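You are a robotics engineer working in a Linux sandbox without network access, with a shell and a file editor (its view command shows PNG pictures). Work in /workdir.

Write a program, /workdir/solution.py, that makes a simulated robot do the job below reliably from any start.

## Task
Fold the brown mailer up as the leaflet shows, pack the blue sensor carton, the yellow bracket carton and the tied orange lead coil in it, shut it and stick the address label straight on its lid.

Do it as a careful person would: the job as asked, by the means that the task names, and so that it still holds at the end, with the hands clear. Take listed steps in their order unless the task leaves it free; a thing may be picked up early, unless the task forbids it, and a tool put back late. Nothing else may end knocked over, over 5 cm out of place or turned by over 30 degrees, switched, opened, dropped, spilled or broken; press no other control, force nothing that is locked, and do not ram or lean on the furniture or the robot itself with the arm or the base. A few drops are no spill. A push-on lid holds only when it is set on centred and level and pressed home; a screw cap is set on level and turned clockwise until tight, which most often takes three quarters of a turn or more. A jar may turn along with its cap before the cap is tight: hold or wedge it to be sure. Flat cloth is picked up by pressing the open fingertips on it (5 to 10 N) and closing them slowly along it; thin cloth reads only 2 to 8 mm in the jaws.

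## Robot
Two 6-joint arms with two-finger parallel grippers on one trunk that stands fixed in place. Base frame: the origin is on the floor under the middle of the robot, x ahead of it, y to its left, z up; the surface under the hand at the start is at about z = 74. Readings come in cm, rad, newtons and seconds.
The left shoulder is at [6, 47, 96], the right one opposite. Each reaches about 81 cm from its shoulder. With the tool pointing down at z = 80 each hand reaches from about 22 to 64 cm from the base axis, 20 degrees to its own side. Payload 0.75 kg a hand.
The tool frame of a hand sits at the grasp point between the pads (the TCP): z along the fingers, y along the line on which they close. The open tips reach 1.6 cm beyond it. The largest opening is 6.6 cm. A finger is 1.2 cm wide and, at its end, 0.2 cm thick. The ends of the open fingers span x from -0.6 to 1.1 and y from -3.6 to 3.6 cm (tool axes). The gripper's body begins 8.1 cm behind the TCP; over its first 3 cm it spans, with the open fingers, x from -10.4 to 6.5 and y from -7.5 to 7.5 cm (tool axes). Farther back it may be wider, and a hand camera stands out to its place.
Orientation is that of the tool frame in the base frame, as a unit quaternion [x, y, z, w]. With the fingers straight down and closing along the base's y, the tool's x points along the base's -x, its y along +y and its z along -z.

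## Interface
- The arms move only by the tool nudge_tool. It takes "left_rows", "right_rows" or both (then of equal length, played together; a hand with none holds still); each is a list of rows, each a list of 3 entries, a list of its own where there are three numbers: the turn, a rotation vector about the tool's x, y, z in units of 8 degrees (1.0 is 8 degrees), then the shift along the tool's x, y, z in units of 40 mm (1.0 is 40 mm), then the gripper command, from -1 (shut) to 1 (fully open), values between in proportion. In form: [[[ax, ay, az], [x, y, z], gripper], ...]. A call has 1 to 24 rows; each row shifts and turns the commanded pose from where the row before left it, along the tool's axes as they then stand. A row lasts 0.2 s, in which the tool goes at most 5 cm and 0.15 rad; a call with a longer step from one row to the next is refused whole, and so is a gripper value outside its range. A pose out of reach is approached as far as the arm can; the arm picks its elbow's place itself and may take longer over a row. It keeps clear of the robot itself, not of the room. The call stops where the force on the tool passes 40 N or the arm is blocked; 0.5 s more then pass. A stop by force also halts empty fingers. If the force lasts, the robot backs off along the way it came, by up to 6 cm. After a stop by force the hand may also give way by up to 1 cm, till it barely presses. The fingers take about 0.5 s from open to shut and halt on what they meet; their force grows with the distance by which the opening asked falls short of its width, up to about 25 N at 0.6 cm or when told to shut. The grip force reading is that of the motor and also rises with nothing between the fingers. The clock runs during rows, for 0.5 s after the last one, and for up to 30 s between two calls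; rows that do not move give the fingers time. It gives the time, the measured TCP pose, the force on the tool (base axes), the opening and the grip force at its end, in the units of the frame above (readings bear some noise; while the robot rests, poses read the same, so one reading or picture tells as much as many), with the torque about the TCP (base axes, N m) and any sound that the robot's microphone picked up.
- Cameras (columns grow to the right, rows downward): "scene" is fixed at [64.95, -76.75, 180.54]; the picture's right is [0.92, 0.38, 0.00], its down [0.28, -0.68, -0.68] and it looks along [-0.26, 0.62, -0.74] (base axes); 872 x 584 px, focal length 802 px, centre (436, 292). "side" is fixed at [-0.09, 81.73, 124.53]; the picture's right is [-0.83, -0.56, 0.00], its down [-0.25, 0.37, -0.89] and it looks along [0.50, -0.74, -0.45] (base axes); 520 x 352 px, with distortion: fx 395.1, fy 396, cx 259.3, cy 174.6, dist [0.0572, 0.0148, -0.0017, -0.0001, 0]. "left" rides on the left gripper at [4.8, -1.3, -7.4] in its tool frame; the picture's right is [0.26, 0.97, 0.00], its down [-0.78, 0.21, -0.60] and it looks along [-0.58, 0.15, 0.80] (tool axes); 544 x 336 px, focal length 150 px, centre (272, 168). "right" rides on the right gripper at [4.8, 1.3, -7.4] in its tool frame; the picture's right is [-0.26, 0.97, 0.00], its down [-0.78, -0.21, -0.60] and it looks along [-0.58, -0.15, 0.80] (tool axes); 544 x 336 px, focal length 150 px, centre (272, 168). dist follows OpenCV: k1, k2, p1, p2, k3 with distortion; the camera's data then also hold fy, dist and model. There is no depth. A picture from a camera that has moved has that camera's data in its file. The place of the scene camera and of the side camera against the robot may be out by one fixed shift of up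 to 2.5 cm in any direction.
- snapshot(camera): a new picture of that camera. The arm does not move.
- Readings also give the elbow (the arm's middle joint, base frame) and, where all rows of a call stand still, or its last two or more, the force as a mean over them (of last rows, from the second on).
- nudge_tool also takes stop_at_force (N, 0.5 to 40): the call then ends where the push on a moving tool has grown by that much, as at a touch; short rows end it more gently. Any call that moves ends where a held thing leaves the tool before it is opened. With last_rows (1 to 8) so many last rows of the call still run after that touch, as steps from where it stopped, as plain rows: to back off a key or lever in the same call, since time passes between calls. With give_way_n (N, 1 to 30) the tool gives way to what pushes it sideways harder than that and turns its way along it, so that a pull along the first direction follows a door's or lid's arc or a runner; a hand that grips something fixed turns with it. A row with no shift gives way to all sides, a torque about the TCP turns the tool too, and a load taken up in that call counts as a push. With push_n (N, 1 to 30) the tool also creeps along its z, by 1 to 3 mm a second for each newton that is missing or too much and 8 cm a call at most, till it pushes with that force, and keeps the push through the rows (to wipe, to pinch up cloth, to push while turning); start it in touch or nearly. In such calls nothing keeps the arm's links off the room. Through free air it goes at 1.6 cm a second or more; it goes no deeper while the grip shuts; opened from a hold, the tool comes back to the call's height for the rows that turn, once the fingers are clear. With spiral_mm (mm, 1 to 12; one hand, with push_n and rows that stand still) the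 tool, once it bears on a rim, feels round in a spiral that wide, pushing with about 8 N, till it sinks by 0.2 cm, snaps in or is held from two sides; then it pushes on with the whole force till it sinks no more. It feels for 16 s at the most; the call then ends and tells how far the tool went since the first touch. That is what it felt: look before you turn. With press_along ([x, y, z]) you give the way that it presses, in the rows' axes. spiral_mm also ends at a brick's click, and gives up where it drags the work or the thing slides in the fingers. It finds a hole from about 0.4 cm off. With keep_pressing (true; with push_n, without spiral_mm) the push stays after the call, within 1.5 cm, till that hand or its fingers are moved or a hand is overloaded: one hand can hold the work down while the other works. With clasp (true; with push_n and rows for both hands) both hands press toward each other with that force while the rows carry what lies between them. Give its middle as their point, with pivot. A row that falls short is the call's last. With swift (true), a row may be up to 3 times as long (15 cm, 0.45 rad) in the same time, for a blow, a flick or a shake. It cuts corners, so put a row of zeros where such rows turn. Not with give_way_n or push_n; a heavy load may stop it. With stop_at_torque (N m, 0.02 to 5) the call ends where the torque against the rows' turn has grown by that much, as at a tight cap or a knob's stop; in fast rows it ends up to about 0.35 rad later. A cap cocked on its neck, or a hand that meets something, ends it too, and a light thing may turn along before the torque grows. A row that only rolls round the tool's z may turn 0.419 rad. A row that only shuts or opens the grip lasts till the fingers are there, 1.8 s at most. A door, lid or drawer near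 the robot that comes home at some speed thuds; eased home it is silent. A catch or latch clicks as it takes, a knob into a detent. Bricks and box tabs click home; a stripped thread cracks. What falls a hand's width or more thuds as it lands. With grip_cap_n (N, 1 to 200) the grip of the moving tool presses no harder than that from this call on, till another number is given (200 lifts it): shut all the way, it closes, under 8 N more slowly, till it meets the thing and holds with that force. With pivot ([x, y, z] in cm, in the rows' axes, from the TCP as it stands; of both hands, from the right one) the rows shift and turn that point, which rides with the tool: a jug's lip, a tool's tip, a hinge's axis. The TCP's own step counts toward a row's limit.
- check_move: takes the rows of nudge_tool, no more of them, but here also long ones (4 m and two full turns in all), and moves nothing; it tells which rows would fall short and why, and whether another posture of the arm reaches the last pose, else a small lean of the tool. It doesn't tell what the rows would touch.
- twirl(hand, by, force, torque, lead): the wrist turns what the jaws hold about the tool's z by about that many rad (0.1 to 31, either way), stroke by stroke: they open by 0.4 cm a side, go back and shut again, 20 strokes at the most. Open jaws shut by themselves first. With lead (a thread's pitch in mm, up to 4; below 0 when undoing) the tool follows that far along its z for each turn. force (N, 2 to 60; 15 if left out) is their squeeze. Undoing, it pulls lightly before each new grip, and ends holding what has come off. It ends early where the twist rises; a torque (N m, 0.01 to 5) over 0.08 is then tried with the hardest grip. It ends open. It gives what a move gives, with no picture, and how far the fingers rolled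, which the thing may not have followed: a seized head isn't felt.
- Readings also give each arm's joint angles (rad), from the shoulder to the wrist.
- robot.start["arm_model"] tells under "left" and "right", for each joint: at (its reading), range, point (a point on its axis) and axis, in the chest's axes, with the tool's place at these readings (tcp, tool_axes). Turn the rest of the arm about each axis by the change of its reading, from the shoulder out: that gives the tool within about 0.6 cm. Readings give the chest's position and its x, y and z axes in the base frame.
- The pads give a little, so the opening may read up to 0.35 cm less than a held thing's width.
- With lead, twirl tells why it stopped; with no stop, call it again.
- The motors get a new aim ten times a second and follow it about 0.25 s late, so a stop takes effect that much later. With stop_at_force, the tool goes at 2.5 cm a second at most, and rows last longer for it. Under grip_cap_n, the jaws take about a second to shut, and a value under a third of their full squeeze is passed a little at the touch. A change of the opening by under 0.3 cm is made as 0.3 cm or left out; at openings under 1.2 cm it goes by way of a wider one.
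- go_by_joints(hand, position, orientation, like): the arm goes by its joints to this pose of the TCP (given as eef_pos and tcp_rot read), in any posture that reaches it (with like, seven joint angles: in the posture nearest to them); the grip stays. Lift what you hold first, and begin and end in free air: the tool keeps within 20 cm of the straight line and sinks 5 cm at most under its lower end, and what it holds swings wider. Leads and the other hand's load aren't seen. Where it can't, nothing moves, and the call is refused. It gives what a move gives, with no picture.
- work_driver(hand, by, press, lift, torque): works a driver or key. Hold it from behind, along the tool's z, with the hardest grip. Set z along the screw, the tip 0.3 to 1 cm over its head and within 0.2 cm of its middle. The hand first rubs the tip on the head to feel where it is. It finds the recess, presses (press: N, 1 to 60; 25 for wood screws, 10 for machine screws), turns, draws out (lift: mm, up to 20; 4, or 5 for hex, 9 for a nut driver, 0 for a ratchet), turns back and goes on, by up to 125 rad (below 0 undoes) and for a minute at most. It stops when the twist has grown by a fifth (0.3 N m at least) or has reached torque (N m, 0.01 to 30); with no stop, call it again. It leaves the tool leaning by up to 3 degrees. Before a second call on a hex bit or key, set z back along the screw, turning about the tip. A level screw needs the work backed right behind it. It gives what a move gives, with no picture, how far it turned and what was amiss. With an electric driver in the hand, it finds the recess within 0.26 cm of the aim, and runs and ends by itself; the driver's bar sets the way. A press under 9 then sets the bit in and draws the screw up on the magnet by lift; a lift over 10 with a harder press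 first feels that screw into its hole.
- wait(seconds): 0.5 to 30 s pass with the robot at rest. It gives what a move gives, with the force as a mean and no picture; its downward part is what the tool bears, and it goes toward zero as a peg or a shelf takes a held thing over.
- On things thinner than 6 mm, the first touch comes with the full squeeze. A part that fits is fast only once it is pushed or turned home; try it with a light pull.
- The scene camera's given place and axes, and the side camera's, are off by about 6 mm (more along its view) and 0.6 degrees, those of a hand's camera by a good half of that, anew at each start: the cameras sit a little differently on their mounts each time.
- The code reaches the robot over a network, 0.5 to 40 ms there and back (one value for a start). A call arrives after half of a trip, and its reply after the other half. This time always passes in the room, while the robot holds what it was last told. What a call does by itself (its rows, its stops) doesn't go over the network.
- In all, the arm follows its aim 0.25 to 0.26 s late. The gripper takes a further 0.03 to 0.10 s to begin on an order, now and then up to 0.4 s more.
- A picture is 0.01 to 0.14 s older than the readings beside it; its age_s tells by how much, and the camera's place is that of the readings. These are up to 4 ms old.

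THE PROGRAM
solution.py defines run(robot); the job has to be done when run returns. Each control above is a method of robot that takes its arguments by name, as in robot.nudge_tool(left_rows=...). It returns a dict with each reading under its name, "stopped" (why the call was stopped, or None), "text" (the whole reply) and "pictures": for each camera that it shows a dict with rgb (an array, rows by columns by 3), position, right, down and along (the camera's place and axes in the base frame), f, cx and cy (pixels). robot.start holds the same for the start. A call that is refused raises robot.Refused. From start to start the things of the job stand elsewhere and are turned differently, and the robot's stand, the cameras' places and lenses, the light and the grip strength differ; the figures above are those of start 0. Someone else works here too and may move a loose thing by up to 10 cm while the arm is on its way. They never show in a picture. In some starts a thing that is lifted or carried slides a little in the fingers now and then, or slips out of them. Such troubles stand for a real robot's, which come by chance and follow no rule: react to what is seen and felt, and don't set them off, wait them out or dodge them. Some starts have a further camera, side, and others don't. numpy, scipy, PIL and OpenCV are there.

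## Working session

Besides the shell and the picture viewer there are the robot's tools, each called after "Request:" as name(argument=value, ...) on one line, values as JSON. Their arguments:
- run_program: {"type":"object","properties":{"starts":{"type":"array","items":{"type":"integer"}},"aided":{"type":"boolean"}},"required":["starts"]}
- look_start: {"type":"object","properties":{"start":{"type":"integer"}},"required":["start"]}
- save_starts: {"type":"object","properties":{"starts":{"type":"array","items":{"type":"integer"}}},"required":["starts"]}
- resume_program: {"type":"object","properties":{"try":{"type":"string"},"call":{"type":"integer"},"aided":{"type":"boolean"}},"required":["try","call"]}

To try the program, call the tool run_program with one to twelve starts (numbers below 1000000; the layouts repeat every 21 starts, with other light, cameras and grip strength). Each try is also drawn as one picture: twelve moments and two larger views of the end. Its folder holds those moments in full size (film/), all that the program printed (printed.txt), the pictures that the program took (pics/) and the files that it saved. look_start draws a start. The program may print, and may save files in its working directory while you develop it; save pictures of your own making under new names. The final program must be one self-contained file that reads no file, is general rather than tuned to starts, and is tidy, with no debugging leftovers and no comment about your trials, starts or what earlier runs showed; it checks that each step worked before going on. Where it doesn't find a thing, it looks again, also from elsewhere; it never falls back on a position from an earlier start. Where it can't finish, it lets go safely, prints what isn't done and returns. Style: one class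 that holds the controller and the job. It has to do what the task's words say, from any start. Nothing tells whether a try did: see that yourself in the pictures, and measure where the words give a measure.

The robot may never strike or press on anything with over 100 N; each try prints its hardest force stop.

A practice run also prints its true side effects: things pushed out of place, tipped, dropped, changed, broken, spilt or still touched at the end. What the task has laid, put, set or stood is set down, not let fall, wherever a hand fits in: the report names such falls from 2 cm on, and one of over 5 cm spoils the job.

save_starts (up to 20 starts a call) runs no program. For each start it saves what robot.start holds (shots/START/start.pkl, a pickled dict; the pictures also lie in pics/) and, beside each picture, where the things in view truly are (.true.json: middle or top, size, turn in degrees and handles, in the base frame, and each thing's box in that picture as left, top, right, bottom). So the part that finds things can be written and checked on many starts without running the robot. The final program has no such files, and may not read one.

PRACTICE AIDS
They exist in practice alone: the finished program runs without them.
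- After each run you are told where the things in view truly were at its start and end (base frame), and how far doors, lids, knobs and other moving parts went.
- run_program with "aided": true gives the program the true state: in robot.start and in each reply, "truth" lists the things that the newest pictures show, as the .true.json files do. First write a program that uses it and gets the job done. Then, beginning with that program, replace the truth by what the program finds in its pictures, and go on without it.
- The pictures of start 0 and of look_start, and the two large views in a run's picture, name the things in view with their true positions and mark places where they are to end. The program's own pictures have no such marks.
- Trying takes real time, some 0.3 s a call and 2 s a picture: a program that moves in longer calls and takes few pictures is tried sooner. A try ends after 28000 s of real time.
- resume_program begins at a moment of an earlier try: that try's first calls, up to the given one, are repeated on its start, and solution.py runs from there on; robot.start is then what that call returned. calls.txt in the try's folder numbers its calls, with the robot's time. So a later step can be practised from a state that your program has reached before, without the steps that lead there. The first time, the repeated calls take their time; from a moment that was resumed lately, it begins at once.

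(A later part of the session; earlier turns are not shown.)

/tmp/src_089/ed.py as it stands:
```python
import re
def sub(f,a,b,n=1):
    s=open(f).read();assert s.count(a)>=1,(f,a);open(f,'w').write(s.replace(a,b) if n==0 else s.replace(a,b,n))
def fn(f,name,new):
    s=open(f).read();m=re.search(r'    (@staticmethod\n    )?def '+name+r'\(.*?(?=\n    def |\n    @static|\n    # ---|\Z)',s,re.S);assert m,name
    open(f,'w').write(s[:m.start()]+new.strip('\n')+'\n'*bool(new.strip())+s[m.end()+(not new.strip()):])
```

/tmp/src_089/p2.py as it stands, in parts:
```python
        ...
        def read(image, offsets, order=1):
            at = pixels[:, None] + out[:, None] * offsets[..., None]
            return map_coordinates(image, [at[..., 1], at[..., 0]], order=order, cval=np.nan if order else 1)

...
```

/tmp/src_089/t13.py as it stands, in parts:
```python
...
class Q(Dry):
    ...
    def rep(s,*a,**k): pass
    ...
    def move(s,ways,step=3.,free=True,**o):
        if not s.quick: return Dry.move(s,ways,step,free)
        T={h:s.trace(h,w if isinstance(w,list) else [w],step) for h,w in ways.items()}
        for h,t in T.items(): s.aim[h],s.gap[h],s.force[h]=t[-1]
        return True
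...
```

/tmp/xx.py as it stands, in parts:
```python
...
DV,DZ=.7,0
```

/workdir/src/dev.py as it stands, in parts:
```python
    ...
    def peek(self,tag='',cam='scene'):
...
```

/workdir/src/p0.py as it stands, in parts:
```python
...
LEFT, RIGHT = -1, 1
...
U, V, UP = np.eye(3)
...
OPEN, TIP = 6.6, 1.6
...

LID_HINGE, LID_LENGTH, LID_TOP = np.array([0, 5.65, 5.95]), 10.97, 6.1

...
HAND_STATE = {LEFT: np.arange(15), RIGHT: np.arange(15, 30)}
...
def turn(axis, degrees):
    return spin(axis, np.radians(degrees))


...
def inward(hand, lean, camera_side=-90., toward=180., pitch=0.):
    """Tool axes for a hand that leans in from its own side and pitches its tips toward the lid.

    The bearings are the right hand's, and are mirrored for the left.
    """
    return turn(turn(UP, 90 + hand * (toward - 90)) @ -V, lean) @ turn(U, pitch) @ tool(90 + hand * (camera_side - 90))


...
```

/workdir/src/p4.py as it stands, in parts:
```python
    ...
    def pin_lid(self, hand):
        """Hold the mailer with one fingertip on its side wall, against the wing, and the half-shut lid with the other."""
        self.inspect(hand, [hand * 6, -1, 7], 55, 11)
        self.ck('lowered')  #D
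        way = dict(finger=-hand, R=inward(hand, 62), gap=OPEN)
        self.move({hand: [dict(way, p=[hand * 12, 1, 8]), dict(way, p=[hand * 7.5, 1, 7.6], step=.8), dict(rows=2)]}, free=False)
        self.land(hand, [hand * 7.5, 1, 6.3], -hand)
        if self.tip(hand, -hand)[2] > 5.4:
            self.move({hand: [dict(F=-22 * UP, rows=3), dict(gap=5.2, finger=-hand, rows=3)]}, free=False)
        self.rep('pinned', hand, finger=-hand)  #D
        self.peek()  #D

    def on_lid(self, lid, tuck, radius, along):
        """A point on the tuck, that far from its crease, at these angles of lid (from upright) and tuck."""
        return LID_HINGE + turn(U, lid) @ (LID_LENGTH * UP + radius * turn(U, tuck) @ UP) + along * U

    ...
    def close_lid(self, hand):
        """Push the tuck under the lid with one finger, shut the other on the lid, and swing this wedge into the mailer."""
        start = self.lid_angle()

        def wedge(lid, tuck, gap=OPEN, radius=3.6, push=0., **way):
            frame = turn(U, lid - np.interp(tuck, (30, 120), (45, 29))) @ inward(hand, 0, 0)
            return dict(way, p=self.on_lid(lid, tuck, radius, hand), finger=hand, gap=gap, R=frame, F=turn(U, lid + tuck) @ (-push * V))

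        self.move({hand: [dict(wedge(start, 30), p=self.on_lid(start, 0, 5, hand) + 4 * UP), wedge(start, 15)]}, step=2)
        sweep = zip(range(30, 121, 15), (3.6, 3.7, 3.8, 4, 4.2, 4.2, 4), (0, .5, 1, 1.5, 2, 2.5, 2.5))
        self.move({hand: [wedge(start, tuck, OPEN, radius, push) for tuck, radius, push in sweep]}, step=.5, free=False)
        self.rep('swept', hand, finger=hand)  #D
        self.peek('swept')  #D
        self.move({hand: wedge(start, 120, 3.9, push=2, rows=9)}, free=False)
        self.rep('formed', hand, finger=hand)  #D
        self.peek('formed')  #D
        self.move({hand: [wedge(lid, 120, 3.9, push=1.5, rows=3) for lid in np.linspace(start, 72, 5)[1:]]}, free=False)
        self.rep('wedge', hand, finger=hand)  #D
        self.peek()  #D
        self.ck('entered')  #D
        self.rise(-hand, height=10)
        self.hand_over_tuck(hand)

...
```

```bash
cd /workdir/src; cat > /tmp/e1.py <<'EOF'
exec(open('/workdir/src/ed.py').read())
sub('p4.py','''        def wedge(lid, tuck, gap=OPEN, radius=3.6, push=0., **way):
            frame = turn(U, lid - np.interp(tuck, (30, 120), (45, 29))) @ inward(hand, 0, 0)
            return dict(way, p=self.on_lid(lid, tuck, radius, hand), finger=hand, gap=gap, R=frame, F=turn(U, lid + tuck) @ (-push * V))

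        self.move({hand: [dict(wedge(start, 30), p=self.on_lid(start, 0, 5, hand) + 4 * UP), wedge(start, 15)]}, step=2)
        sweep = zip(range(30, 121, 15), (3.6, 3.7, 3.8, 4, 4.2, 4.2, 4), (0, .5, 1, 1.5, 2, 2.5, 2.5))
        self.move({hand: [wedge(start, tuck, OPEN, radius, push) for tuck, radius, push in sweep]}, step=.5, free=False)
''','''        def wedge(lid, tuck, radius, push=0., gap=OPEN, **way):
            frame = turn(U, lid - np.interp(tuck, (30, 124), (45, 29))) @ inward(hand, 0, 0)
            return dict(way, p=self.on_lid(lid, tuck, radius, -1.5 * hand), finger=hand, gap=gap, R=frame, F=turn(U, lid + tuck) @ (-push * V))

        self.move({hand: [dict(wedge(start, 30, 0), p=self.on_lid(start, 0, 5, -1.5 * hand) + 4 * UP), wedge(start, 15, 3.6)]}, step=2)
        self.move({hand: [wedge(start, *station) for station in TUCK_SWEEP]}, step=.5, free=False)
''')
sub('p4.py','''wedge(start, 120, 3.9, push=2, rows=9)''','''wedge(start, 124, 4.3, 2, 4.4, rows=8)''')
sub('p4.py','''[wedge(lid, 120, 3.9, push=1.5, rows=3) for lid in np.linspace(start, 72, 5)[1:]]}, free=False)''',
'''[wedge(lid, 122, radius, 1.5, radius + .2, rows=3)
                          for lid, radius in zip(np.linspace(start, 73, 5)[1:], (4.2, 4.1, 3.9, 3.7))]}, free=False)''')
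sub('p4.py','F=-22 * UP','F=-24 * UP')
sub('p0.py','''LID_HINGE, LID_LENGTH''','''# Pushing the tuck under the lid: its angle, the fingertip's distance from its crease, and the force that it takes.
TUCK_SWEEP = ((30, 3.6, 0), (45, 3.8, .5), (60, 4, 1), (75, 4.3, 1.5), (90, 4.6, 2), (107, 4.6, 2.5), (124, 4.5, 2.5))
LID_HINGE, LID_LENGTH''')
EOF
python3 /tmp/e1.py; cat > xw.py <<'EOF'
def experiment(b):
    b.quiet=1;hand=LEFT
    b.move({RIGHT:dict(F=-24*UP,rows=2)},free=False);b.rep('pin',RIGHT)
    b.state[HAND_STATE[LEFT][6]]-=DV;b.state[HAND_STATE[LEFT][8]]-=DZ
    b.close_lid(hand);b.peek()
EOF
cat t13.py; /workdir/X xw.py "DV,DZ=-.8,.9" 090_start51 wings
```

```text
exec(open('/workdir/src/dry.py').read())
def truth(s):
    T={}
    for f in glob.glob(f'/workdir/shots/{s}/pics/*.true.json'):
        d=json.load(open(f));T.update({t['name']:t for t in d['things']})
    return T
class Q(Dry):
    quick=True
    def snap(s,h): return s.v0[h>0]
    def absorb(s,v): return True
    def sight_fingertips(s,v): pass
    def told(s,*a): pass
    def lab(s,*a): pass
    def rep(s,*a,**k): pass
    def measure_bench(s,v): MailerJob.measure_bench(s,s.v0)
    def plan(s,v): return MailerJob.plan(s,s.v0)
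    def see_goods(s,v,n,l=0): return None if l else s.G[n]
    def find_blank(s,v): m=s.T['brown mailer'];return [*m['centre'][:2],np.radians(m['yaw'])]
    def opening(s,h): return s.gap.get(h,6.6) or (.18,3.5,.9)[s.carry]
    carry=0
    def pick(s,n,a):
        s.carry=1;g=MailerJob.pick(s,n,a);s.grip=g;return g
    def release(s,n):
        own=s.mailer_frame()[1]@s.pose(LEFT)[1]@s.grip.T;s.G[n]=(s.world(s.tip(LEFT))-own@GOODS[n][1][0],own);s.out.append(n[0]+str(s.G[n][0][:2].round().astype(int)));MailerJob.release(s,n);s.carry=0
    def shove(s,n,g,f): MailerJob.shove(s,n,g,f);s.G[n]=s.goods[n];s.out.append('shove '+n[0])
    def label_attitude(s,*a): r=MailerJob.label_attitude(s,*a);s.out.append(str(r));return r
    def drag(s,*a): s.out.append('drag');MailerJob.drag(s,*a)
    def pinch_ear(s,e): MailerJob.pinch_ear(s,e);return 78 if e>0 else 88
    def roll_wall(s,h,p): s.carry=2;MailerJob.roll_wall(s,h,p);s.clicks=2;s.carry=0;return .9
    def sticks_out(s,*a): return False
    def press_lid(s,h): MailerJob.press_lid(s,h);return True
    def see_label(s,v,near,axes,w):
        if abs(near[2]-LABEL_Z)<.01: t=s.T['address label'];return np.array(t['centre']),turn(UP,t['yaw']+90)
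        return near,axes
    def move(s,ways,step=3.,free=True,**o):
        if not s.quick: return Dry.move(s,ways,step,free)
        T={h:s.trace(h,w if isinstance(w,list) else [w],step) for h,w in ways.items()}
        for h,t in T.items(): s.aim[h],s.gap[h],s.force[h]=t[-1]
        return True
a,z=map(int,sys.argv[2].split('-')) if len(sys.argv)>2 else (99,99)
for s in eval(sys.argv[1]):
    b=Q(Fake(pickle.load(open(f'/workdir/shots/{s}/start.pkl','rb'))));b.T=truth(s);b.out=[]
    b.v0=[b.prepare(h,dict(b.last['pictures'][NAME[h]])) for h in NAME]
    b.G={n:(np.array(t['centre']),turn(UP,t['yaw']-90)) for n in GOODS for k,t in b.T.items() if n in k}
    for i,(w,f) in enumerate(b.steps()):
        b.quick=not a<=i<=z
        try: f()
        except RuntimeError as e: b.out.append('FAIL '+w+' '+' '.join(re.findall(r'line \d+, in (\w+)',traceback.format_exc())[1:])+str(e));break
    print(s,b.bench_edge,round(b.leaflet),*b.out)
/workdir/runs/090_start51/ck_wings.pkl call 420 28984
```

Request:
resume_program(try="090_start51", call=420, aided=true)

```text
start 51: the program ran to its end; ended at 762 s after 13 calls; force stops 0; side effects: none; picture: runs/095_start51/film.png
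truly, at the start (base frame, cm): brown mailer middle [32.3, -4.0, 74.1], turned -114.0 degrees; blue sensor carton middle [31.6, 21.5, 74.9], turned -28.0 degrees; brown mailer inside top [32.6, -4.2, 74.3], turned -114.0 degrees; yellow bracket carton middle [51.6, 22.8, 74.9], turned 116.0 degrees; tied orange lead coil middle [28.8, 35.4, 74.8], turned -8.0 degrees; address label middle [42.0, -32.5, 81.5], turned -91.0 degrees; brown mailer front wall middle [24.5, -0.6, 74.1], turned to 0.0 degrees (shut 90.0, open 0.0); brown mailer right front ear middle [19.9, -11.1, 74.1], turned to -0.0 degrees (shut 90.0, open 0.0); brown mailer right outer wall middle [27.3, -15.2, 74.1], turned to -0.0 degrees (shut 90.0, open 0.0); brown mailer back wall middle [40.1, -7.5, 74.1], turned to -0.0 degrees (shut 90.0, open 0.0); brown mailer right wall top middle [26.0, -18.2, 74.1], turned to 0.0 degrees (shut 90.0, open 0.0); brown mailer left front ear middle [29.2, 9.9, 74.1], turned to -0.0 degrees (shut 90.0, open 0.0); brown mailer left inner wall middle [39.8, 13.1, 74.1], turned to 0.0 degrees (shut 90.0, open 0.0); brown mailer left wall top middle [38.5, 10.2, 74.1], turned to 0.0 degrees (shut 90.0, open 0.0); brown mailer right back ear middle [35.4, -17.9, 74.1], turned to 0.0 degrees (shut 90.0, open 0.0); brown mailer left outer wall middle [37.2, 7.2, 74.1], turned to -0.0 degrees (shut 90.0, open 0.0)
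truly, at the end (base frame, cm): brown mailer middle [39.5, 3.0, 74.1], turned -89.0 degrees; yellow bracket carton middle [41.3, 3.9, 75.2], turned -179.0 degrees; tied orange lead coil middle [38.4, -1.9, 75.1], turned 142.0 degrees; address label middle [42.0, -32.5, 81.5], turned -91.0 degrees; brown mailer right wall top middle [39.5, -6.0, 79.9], turned to 93.8 degrees (shut 90.0, open 0.0); brown mailer right lid wing middle [39.2, -5.2, 78.6], turned to 88.6 degrees (shut 90.0, open 0.0); brown mailer right outer wall middle [39.5, -6.3, 77.1], turned to 89.5 degrees (shut 90.0, open 0.0); brown mailer right inner wall middle [39.5, -5.6, 77.1], turned to 85.5 degrees (shut 90.0, open 0.0); brown mailer tuck flap middle [34.1, 3.0, 78.9], turned to 97.6 degrees (shut 90.0, open 0.0); brown mailer lid middle [39.5, 3.0, 80.7], turned to 80.6 degrees (shut 90.0, open 0.0); brown mailer front wall middle [33.8, 3.0, 77.0], turned to 89.2 degrees (shut 90.0, open 0.0); brown mailer left wall top middle [39.4, 12.1, 80.0], turned to 80.6 degrees (shut 90.0, open 0.0); brown mailer left lid wing middle [39.1, 11.3, 78.6], turned to 88.7 degrees (shut 90.0, open 0.0); brown mailer left outer wall middle [39.4, 12.4, 77.1], turned to 89.6 degrees (shut 90.0, open 0.0); label feeder middle [46.3, -32.6, 77.7], turned -91.0 degrees; leaflet middle [72.0, -16.0, 87.3], turned -92.0 degrees
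truly, parts that move: brown mailer front wall turns from 90 (shut) to 0 (open) degrees: 0 at the start, 0 to 89.5 on the way, 89.2 at the end; brown mailer right front ear turns from 90 (shut) to 0 (open) degrees: -0 at the start, -0 to -0 on the way, -0 at the end; brown mailer right outer wall turns from 90 (shut) to 0 (open) degrees: -0 at the start, -0 to 90.5 on the way, 89.5 at the end; brown mailer back wall turns from 90 (shut) to 0 (open) degrees: -0 at the start, -0 to -0 on the way, -0 at the end; brown mailer right wall top turns from 90 (shut) to 0 (open) degrees: 0 at the start, 0 to 94.1 on the way, 93.8 at the end; brown mailer left front ear turns from 90 (shut) to 0 (open) degrees: -0 at the start, -0 to 89.5 on the way, 89.5 at the end; brown mailer left inner wall turns from 90 (shut) to 0 (open) degrees: 0 at the start, 0 to 98.6 on the way, 98.6 at the end; brown mailer left wall top turns from 90 (shut) to 0 (open) degrees: 0 at the start, 0 to 80.6 on the way, 80.6 at the end
```

```bash
cd /workdir; ./W; ./X xw.py "DV,DZ=-1,-1" 090_start51 wings
```

```text
/workdir/runs/095_start51
pin r tip [6.7 1.  8. ] err [-0.1  0.1 -0.3] F [ 8. -8. 30.] gap 4.91 0.1
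swept l tip [ 1.4 -3.6  8.4] err [-0.1 -0.4 -0. ] F [-5. -7.  1.] gap 6.6 0.8 | swept TRUE [39.6, 2.8] -89.0  lid=50 tuck=108
formed l tip [ 1.5 -3.2  8.7] err [-0.   0.   0.1] F [ 7.  2. -1.] gap 4.42 1.1 | formed TRUE [39.6, 2.8] -89.0  lid=50 tuck=111
wedge l tip [ 1.5 -3.6  6.1] err [-0.   0.3  0.5] F [-0. -1.  5.] gap 3.89 1.5 | TRUE [39.6, 2.8] -89.0  lid=61 tuck=116
down l tip [ 1.2 -1.5  6.4] err [-0.2 -0.1 -0.1] F [1. 1. 4.] gap 6.07 1.2 | down TRUE [39.5, 2.9] -89.0  lid=80 tuck=98
 | TRUE [39.5, 3.0] -89.0  lid=81 tuck=98
 | end t=762 calls 433
/workdir/runs/090_start51/ck_wings.pkl call 420 28984
```

Request:
resume_program(try="090_start51", call=420, aided=true)

```text
start 51: the program ran to its end; ended at 763 s after 13 calls; force stops 0; side effects: none; picture: runs/096_start51/film.png
truly, at the start (base frame, cm): brown mailer middle [32.3, -4.0, 74.1], turned -114.0 degrees; blue sensor carton middle [31.6, 21.5, 74.9], turned -28.0 degrees; brown mailer inside top [32.6, -4.2, 74.3], turned -114.0 degrees; yellow bracket carton middle [51.6, 22.8, 74.9], turned 116.0 degrees; tied orange lead coil middle [28.8, 35.4, 74.8], turned -8.0 degrees; address label middle [42.0, -32.5, 81.5], turned -91.0 degrees; brown mailer front wall middle [24.5, -0.6, 74.1], turned to 0.0 degrees (shut 90.0, open 0.0); brown mailer right front ear middle [19.9, -11.1, 74.1], turned to -0.0 degrees (shut 90.0, open 0.0); brown mailer right outer wall middle [27.3, -15.2, 74.1], turned to -0.0 degrees (shut 90.0, open 0.0); brown mailer back wall middle [40.1, -7.5, 74.1], turned to -0.0 degrees (shut 90.0, open 0.0); brown mailer right wall top middle [26.0, -18.2, 74.1], turned to 0.0 degrees (shut 90.0, open 0.0); brown mailer left front ear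 middle [29.2, 9.9, 74.1], turned to -0.0 degrees (shut 90.0, open 0.0); brown mailer left inner wall middle [39.8, 13.1, 74.1], turned to 0.0 degrees (shut 90.0, open 0.0); brown mailer left wall top middle [38.5, 10.2, 74.1], turned to 0.0 degrees (shut 90.0, open 0.0); brown mailer right back ear middle [35.4, -17.9, 74.1], turned to 0.0 degrees (shut 90.0, open 0.0); brown mailer left outer wall middle [37.2, 7.2, 74.1], turned to -0.0 degrees (shut 90.0, open 0.0)
truly, at the end (base frame, cm): brown mailer middle [39.0, 3.0, 74.1], turned -89.0 degrees; yellow bracket carton middle [40.9, 3.8, 75.2], turned -178.0 degrees; tied orange lead coil middle [38.0, -2.1, 75.1], turned 143.0 degrees; address label middle [42.0, -32.5, 81.5], turned -91.0 degrees; brown mailer right wall top middle [39.2, -6.1, 79.9], turned to 93.7 degrees (shut 90.0, open 0.0); brown mailer right lid wing middle [39.1, -5.3, 77.8], turned to 88.8 degrees (shut 90.0, open 0.0); brown mailer right outer wall middle [39.2, -6.4, 77.1], turned to 89.5 degrees (shut 90.0, open 0.0); brown mailer right inner wall middle [39.2, -5.7, 77.1], turned to 85.6 degrees (shut 90.0, open 0.0); brown mailer lid middle [39.0, 3.0, 80.0], turned to 88.5 degrees (shut 90.0, open 0.0); brown mailer tuck flap middle [33.6, 2.8, 77.4], turned to 91.1 degrees (shut 90.0, open 0.0); brown mailer front wall middle [33.3, 2.8, 77.0], turned to 89.1 degrees (shut 90.0, open 0.0); brown mailer left wall top middle [38.8, 12.0, 80.0], turned to 80.7 degrees (shut 90.0, open 0.0); brown mailer left lid wing middle [38.7, 11.2, 77.8], turned to 88.9 degrees (shut 90.0, open 0.0); brown mailer left inner wall middle [38.8, 11.6, 77.2], turned to 98.5 degrees (shut 90.0, open 0.0); brown mailer left outer wall middle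 [38.8, 12.3, 77.1], turned to 89.6 degrees (shut 90.0, open 0.0); brown mailer back wall middle [44.6, 3.1, 77.1], turned to 91.3 degrees (shut 90.0, open 0.0)
truly, parts that move: brown mailer front wall turns from 90 (shut) to 0 (open) degrees: 0 at the start, 0 to 89.5 on the way, 89.1 at the end; brown mailer right front ear turns from 90 (shut) to 0 (open) degrees: -0 at the start, -0 to -0 on the way, -0 at the end; brown mailer right outer wall turns from 90 (shut) to 0 (open) degrees: -0 at the start, -0 to 90.4 on the way, 89.5 at the end; brown mailer back wall turns from 90 (shut) to 0 (open) degrees: -0 at the start, -0 to 91.3 on the way, 91.3 at the end; brown mailer right wall top turns from 90 (shut) to 0 (open) degrees: 0 at the start, 0 to 94.1 on the way, 93.7 at the end; brown mailer left front ear turns from 90 (shut) to 0 (open) degrees: -0 at the start, -0 to 89.5 on the way, 89.5 at the end; brown mailer left inner wall turns from 90 (shut) to 0 (open) degrees: 0 at the start, 0 to 98.6 on the way, 98.5 at the end; brown mailer left wall top turns from 90 (shut) to 0 (open) degrees: 0 at the start, 0 to 80.7 on the way, 80.7 at the end
```

```bash
cd /workdir; ./W; ./X xw.py "DV,DZ=.8,-.8" 090_start51 wings
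```

```text
/workdir/runs/096_start51
pin r tip [6.7 1.  8. ] err [-0.1  0.1 -0.3] F [ 8. -8. 29.] gap 4.88 0.1
swept l tip [ 1.3 -3.1  8.5] err [-0.3  0.2  0.1] F [-5. -5.  3.] gap 6.6 0.8 | swept TRUE [39.5, 2.8] -89.0  lid=53 tuck=119
formed l tip [ 1.2 -2.3  9. ] err [-0.4  0.9  0.4] F [ 6.  3. -1.] gap 4.29 3.2 | formed TRUE [39.6, 2.8] -89.0  lid=51 tuck=128
wedge l tip [ 1.2 -2.6  6.3] err [-0.4  1.3  0.7] F [1. 2. 4.] gap 3.94 4.1 | TRUE [39.6, 2.8] -89.0  lid=69 tuck=129
down l tip [ 0.8 -0.4  7.1] err [-0.3  0.1  0. ] F [-0.  0.  5.] gap 6.03 1.4 | down TRUE [39.0, 3.0] -89.0  lid=88 tuck=92
 | TRUE [39.0, 3.0] -89.0  lid=88 tuck=91
 | end t=763 calls 433
/workdir/runs/090_start51/ck_wings.pkl call 420 28984
```

Request:
resume_program(try="090_start51", call=420, aided=true)

```text
start 51: the program ran to its end; ended at 764 s after 14 calls; force stops 0; side effects: none; picture: runs/097_start51/film.png
truly, at the start (base frame, cm): brown mailer middle [32.3, -4.0, 74.1], turned -114.0 degrees; blue sensor carton middle [31.6, 21.5, 74.9], turned -28.0 degrees; brown mailer inside top [32.6, -4.2, 74.3], turned -114.0 degrees; yellow bracket carton middle [51.6, 22.8, 74.9], turned 116.0 degrees; tied orange lead coil middle [28.8, 35.4, 74.8], turned -8.0 degrees; address label middle [42.0, -32.5, 81.5], turned -91.0 degrees; brown mailer front wall middle [24.5, -0.6, 74.1], turned to 0.0 degrees (shut 90.0, open 0.0); brown mailer right front ear middle [19.9, -11.1, 74.1], turned to -0.0 degrees (shut 90.0, open 0.0); brown mailer right outer wall middle [27.3, -15.2, 74.1], turned to -0.0 degrees (shut 90.0, open 0.0); brown mailer back wall middle [40.1, -7.5, 74.1], turned to -0.0 degrees (shut 90.0, open 0.0); brown mailer right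 wall top middle [26.0, -18.2, 74.1], turned to 0.0 degrees (shut 90.0, open 0.0); brown mailer left front ear middle [29.2, 9.9, 74.1], turned to -0.0 degrees (shut 90.0, open 0.0); brown mailer left inner wall middle [39.8, 13.1, 74.1], turned to 0.0 degrees (shut 90.0, open 0.0); brown mailer left wall top middle [38.5, 10.2, 74.1], turned to 0.0 degrees (shut 90.0, open 0.0); brown mailer right back ear middle [35.4, -17.9, 74.1], turned to 0.0 degrees (shut 90.0, open 0.0); brown mailer left outer wall middle [37.2, 7.2, 74.1], turned to -0.0 degrees (shut 90.0, open 0.0)
truly, at the end (base frame, cm): brown mailer middle [39.1, 2.3, 74.1], turned -88.0 degrees; blue sensor carton middle [39.8, 7.9, 75.2], turned -179.0 degrees; yellow bracket carton middle [41.0, 3.2, 75.2], turned -178.0 degrees; tied orange lead coil middle [38.1, -2.8, 75.1], turned 144.0 degrees; address label middle [42.0, -32.5, 81.5], turned -91.0 degrees; brown mailer tuck flap middle [34.9, 2.1, 86.2], turned to 82.1 degrees (shut 90.0, open 0.0); brown mailer right lid wing middle [39.5, -6.0, 82.4], turned to 87.4 degrees (shut 90.0, open 0.0); brown mailer right wall top middle [39.4, -6.8, 79.9], turned to 92.9 degrees (shut 90.0, open 0.0); brown mailer lid middle [40.8, 2.3, 83.8], turned to 43.5 degrees (shut 90.0, open 0.0); brown mailer right outer wall middle [39.5, -7.1, 77.1], turned to 89.5 degrees (shut 90.0, open 0.0); brown mailer right inner wall middle [39.4, -6.4, 77.1], turned to 86.4 degrees (shut 90.0, open 0.0); brown mailer left lid wing middle [38.9, 10.5, 82.4], turned to 87.6 degrees (shut 90.0, open 0.0); brown mailer front wall middle [33.5, 2.1, 77.0], turned to 90.0 degrees (shut 90.0, open 0.0); brown mailer left wall top middle [38.8, 11.3, 80.0], turned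 to 80.6 degrees (shut 90.0, open 0.0); brown mailer left inner wall middle [38.8, 10.9, 77.2], turned to 98.5 degrees (shut 90.0, open 0.0); brown mailer left front ear middle [35.7, 11.2, 76.9], turned to 89.5 degrees (shut 90.0, open 0.0)
truly, parts that move: brown mailer front wall turns from 90 (shut) to 0 (open) degrees: 0 at the start, 0 to 90 on the way, 90 at the end; brown mailer right front ear turns from 90 (shut) to 0 (open) degrees: -0 at the start, -0 to -0 on the way, -0 at the end; brown mailer right outer wall turns from 90 (shut) to 0 (open) degrees: -0 at the start, -0 to 90.4 on the way, 89.5 at the end; brown mailer back wall turns from 90 (shut) to 0 (open) degrees: -0 at the start, -0 to -0 on the way, -0 at the end; brown mailer right wall top turns from 90 (shut) to 0 (open) degrees: 0 at the start, 0 to 94.1 on the way, 92.9 at the end; brown mailer left front ear turns from 90 (shut) to 0 (open) degrees: -0 at the start, -0 to 89.5 on the way, 89.5 at the end; brown mailer left inner wall turns from 90 (shut) to 0 (open) degrees: 0 at the start, 0 to 98.6 on the way, 98.5 at the end; brown mailer left wall top turns from 90 (shut) to 0 (open) degrees: 0 at the start, 0 to 80.6 on the way, 80.6 at the end
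```

```bash
cd /workdir; ./W
```

```text
/workdir/runs/097_start51
pin r tip [6.7 1.  8. ] err [-0.1  0.1 -0.3] F [ 8. -8. 29.] gap 4.88 0.1
swept l tip [ 1.5 -3.3  8.6] err [-0.  -0.1  0.2] F [-4. -6.  2.] gap 6.6 0.8 | swept TRUE [39.6, 2.8] -89.0  lid=53 tuck=136
formed l tip [ 1.3 -2.9  8.5] err [-0.2  0.3 -0. ] F [ 6.  1. -2.] gap 4.4 1.1 | formed TRUE [39.6, 2.8] -89.0  lid=53 tuck=139
 | !!! 427 stopped in row 12 (left hand): the held thing left the tool; the commanded pose is now the measured one {}
wedge l tip [ 1.3 -2.8  6.7] err [-0.2  1.   1.1] F [-2. -0. -0.] gap 3.83 2.8 | TRUE [39.6, 2.8] -89.0  lid=59 tuck=140
down l tip [ 1.8 -0.5  9.3] err [0.6 0.4 1.9] F [-1.  1.  9.] gap 6.01 4.8 | down TRUE [39.1, 2.3] -88.0  lid=61 tuck=103
 | TRUE [39.1, 2.3] -88.0  lid=44 tuck=82
 | end t=764 calls 434
```

```bash
cd /workdir/src; wc -l p*.py; cat p4.py
```

```text
  189 p0.py
  193 p1.py
  241 p2.py
  280 p3.py
  130 p4.py
   79 p5.py
  122 p6.py
  219 p7.py
  278 p8.py
 1731 total

    # ------------------------------------------------------------------ lid

    def lid_angle(self):
        """How far the lid has come from upright."""
        return self.angle('back') + self.angle('lid') - 90

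    def enter_wings(self):
        """Pinch both wings, crank them square, and lower the lid by them until they are inside the side walls."""
        start, spread = self.lid_angle(), {hand: self.angle(('wing', hand)) for hand in NAME}

        def bent(hand, wing, lid=start, radius=3., up=0., **way):
            frame, tilt, swing = inward(hand, 20, 0), turn(U, lid), turn(UP, -hand * wing)
            grip = [hand * 8.2, 0, 6.8 - 1.1 * hand] + swing @ (radius * hand * U - up * frame[:, 2])
            return dict(way, p=LID_HINGE + tilt @ grip, R=tilt @ swing @ frame)

        self.move({hand: [bent(hand, wing, radius=7, up=8, gap=4.5), bent(hand, wing, up=5), bent(hand, wing, step=1)]
                   for hand, wing in spread.items()})
        self.move({hand: [dict(gap=0, rows=3), dict(rows=2)] for hand in NAME}, free=False)
        self.rep('wings', *NAME)  #D
        held = min(map(self.opening, NAME)) > .08
        if held:
            self.move({hand: [bent(hand, angle) for angle in np.linspace(wing, 93, 16)[1:]] for hand, wing in spread.items()}, free=False)
            self.peek('square')  #D
            self.move({hand: [bent(hand, 93, lid, F=turn(U, lid) @ (-3 * UP), rows=2) for lid in np.linspace(start, 52, 10)]
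                       for hand in NAME}, free=False)
            self.rep('lowered', *NAME)  #D
        for hand in (RIGHT, LEFT):
            clear = bent(hand, *((93, 52) if held else (spread[hand], start)), 3, 3.2 + hand)
            self.move({hand: [dict(F=[0, 0, 0]), dict(gap=2, rows=3), clear, dict(p=clear['p'] + 6 * hand * U + UP),
                              dict(p=[hand * 18, -3, 13], R=inward(hand, 0, pitch=10))]}, step=2, free=False)
            if hand == RIGHT and held:
                self.expect({('wing', side): 90 for side in NAME}, 1, shift=.7, yaw=2)
                self.expect({'lid': 50, 'tuck': 36}, 4)
                self.pin_lid(hand)
        return held

    def pin_lid(self, hand):
        """Hold the mailer with one fingertip on its side wall, against the wing, and the half-shut lid with the other."""
        self.inspect(hand, [hand * 6, -1, 7], 55, 11)
        self.ck('lowered')  #D
        way = dict(finger=-hand, R=inward(hand, 62), gap=OPEN)
        self.move({hand: [dict(way, p=[hand * 12, 1, 8]), dict(way, p=[hand * 7.5, 1, 7.6], step=.8), dict(rows=2)]}, free=False)
        self.land(hand, [hand * 7.5, 1, 6.3], -hand)
        if self.tip(hand, -hand)[2] > 5.4:
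            self.move({hand: [dict(F=-24 * UP, rows=3), dict(gap=5.2, finger=-hand, rows=3)]}, free=False)
        self.rep('pinned', hand, finger=-hand)  #D
        self.peek()  #D

    def on_lid(self, lid, tuck, radius, along):
        """A point on the tuck, that far from its crease, at these angles of lid (from upright) and tuck."""
        return LID_HINGE + turn(U, lid) @ (LID_LENGTH * UP + radius * turn(U, tuck) @ UP) + along * U

    def crease_tuck(self, hand):
        """Pinch the tuck from above and crank it over, bearing down through the lid so that the mailer stays put."""
        lid = self.lid_angle()

        def bent(angle, radius=3., **way):
            return dict(way, p=self.on_lid(lid, angle, radius, hand), R=turn(U, lid + angle) @ inward(hand, 20, 0))

        self.move({hand: [bent(0, 9, gap=4.5), bent(0, 6), bent(0, step=1)]})
        self.move({hand: [dict(gap=0, rows=3), dict(rows=2)]}, free=False)
        held = self.opening(hand) > .08
        self.rep('tuck', hand)  #D
        if held:
            self.move({hand: [bent(0, F=-6 * UP, rows=2)] + [bent(a) for a in range(6, 85, 6)]}, free=False)
            self.last = self.robot.wait(seconds=4)
            self.rep('cranked', hand)  #D
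            self.peek()  #D
            self.move({hand: [bent(a) for a in range(78, 45, -6)] + [dict(F=[0, 0, 0])]}, free=False)
        self.move({hand: [dict(gap=3, rows=3), bent(48 * held, 8.5)]}, free=False)
        return held

    def lift_lid(self, hand):
        """Hook a finger under the end of the tuck, and lift a lid that stands too low for the tuck to clear the front wall."""
        start, tuck = self.lid_angle(), self.angle('tuck')

        def hook(lid, along, under, **way):
            return dict(way, p=self.on_lid(lid, tuck, 1.4, hand * along) - under * UP, finger=-hand, gap=OPEN, R=inward(hand, 64))

        self.move({hand: [hook(start, 12, -1.3), hook(start, 9.5, .8), hook(start, 6.2, 2.3, step=1)]})
        self.move({hand: [hook(lid, 6.2, .8, F=UP) for lid in np.linspace(start, 48, 5)]}, step=.5, free=False)
        self.last = self.robot.wait(seconds=2)
        self.rep('lifted', hand, finger=-hand)  #D
        self.peek('lifted')  #D
        self.move({hand: [hook(48, 6.2, 1.8, F=[0, 0, 0], rows=2), hook(48, 10, 0), hook(48, 12, -3)]}, step=1.5, free=False)
        self.expect({'lid': 52}, 5)

    def close_lid(self, hand):
        """Push the tuck under the lid with one finger, shut the other on the lid, and swing this wedge into the mailer."""
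        start = self.lid_angle()

        def wedge(lid, tuck, radius, push=0., gap=OPEN, **way):
            frame = turn(U, lid - np.interp(tuck, (30, 124), (45, 29))) @ inward(hand, 0, 0)
            return dict(way, p=self.on_lid(lid, tuck, radius, -1.5 * hand), finger=hand, gap=gap, R=frame, F=turn(U, lid + tuck) @ (-push * V))

        self.move({hand: [dict(wedge(start, 30, 0), p=self.on_lid(start, 0, 5, -1.5 * hand) + 4 * UP), wedge(start, 15, 3.6)]}, step=2)
        self.move({hand: [wedge(start, *station) for station in TUCK_SWEEP]}, step=.5, free=False)
        self.rep('swept', hand, finger=hand)  #D
        self.peek('swept')  #D
        self.move({hand: wedge(start, 124, 4.3, 2, 4.4, rows=8)}, free=False)
        self.rep('formed', hand, finger=hand)  #D
        self.peek('formed')  #D
        self.move({hand: [wedge(lid, 122, radius, 1.5, radius + .2, rows=3)
                          for lid, radius in zip(np.linspace(start, 73, 5)[1:], (4.2, 4.1, 3.9, 3.7))]}, free=False)
        self.rep('wedge', hand, finger=hand)  #D
        self.peek()  #D
        self.ck('entered')  #D
        self.rise(-hand, height=10)
        self.hand_over_tuck(hand)

    def hand_over_tuck(self, hand):
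        """Let the tuck spring against the front wall, while the finger on the lid stays there and pushes it down."""
        self.settle(hand)
        arm = self.tip(hand, -hand) - LID_HINGE
        ways = [dict(p=LID_HINGE + turn(U, more) @ arm, finger=-hand, gap=gap, R=inward(hand, lean, 0, pitch=pitch), F=-2 * UP, rows=3)
                for more, pitch, gap, lean in ((2, 30, 3.9, 0), (4, 14, 4.2, 6), (8, 8, 5.7, 12), (19, 8, 6, 12))]
        self.move({hand: ways + [dict(F=-6 * UP, rows=2), dict(rows=2)]}, free=False)
        self.rep('down', hand, finger=-hand)  #D
        self.peek('down')  #D
        self.rise(hand, height=13)

    def press_lid(self, hand):
        """Press the front of the lid down with closed fingertips. True if it went home."""
        self.move({hand: [dict(p=[0, -2.8, 13], R=inward(hand, 30, 0), gap=0), dict(p=[0, -2.9, 10])]})
        self.move({hand: [dict(p=[0, -3.4, 6.2], step=.5), dict(F=-9 * UP, rows=3), dict(rows=3)]}, free=False)
        self.rep('pressed', hand)  #D
        home = self.tip(hand)[2] < 6.8
        self.rise(hand, height=11)
        return home
```

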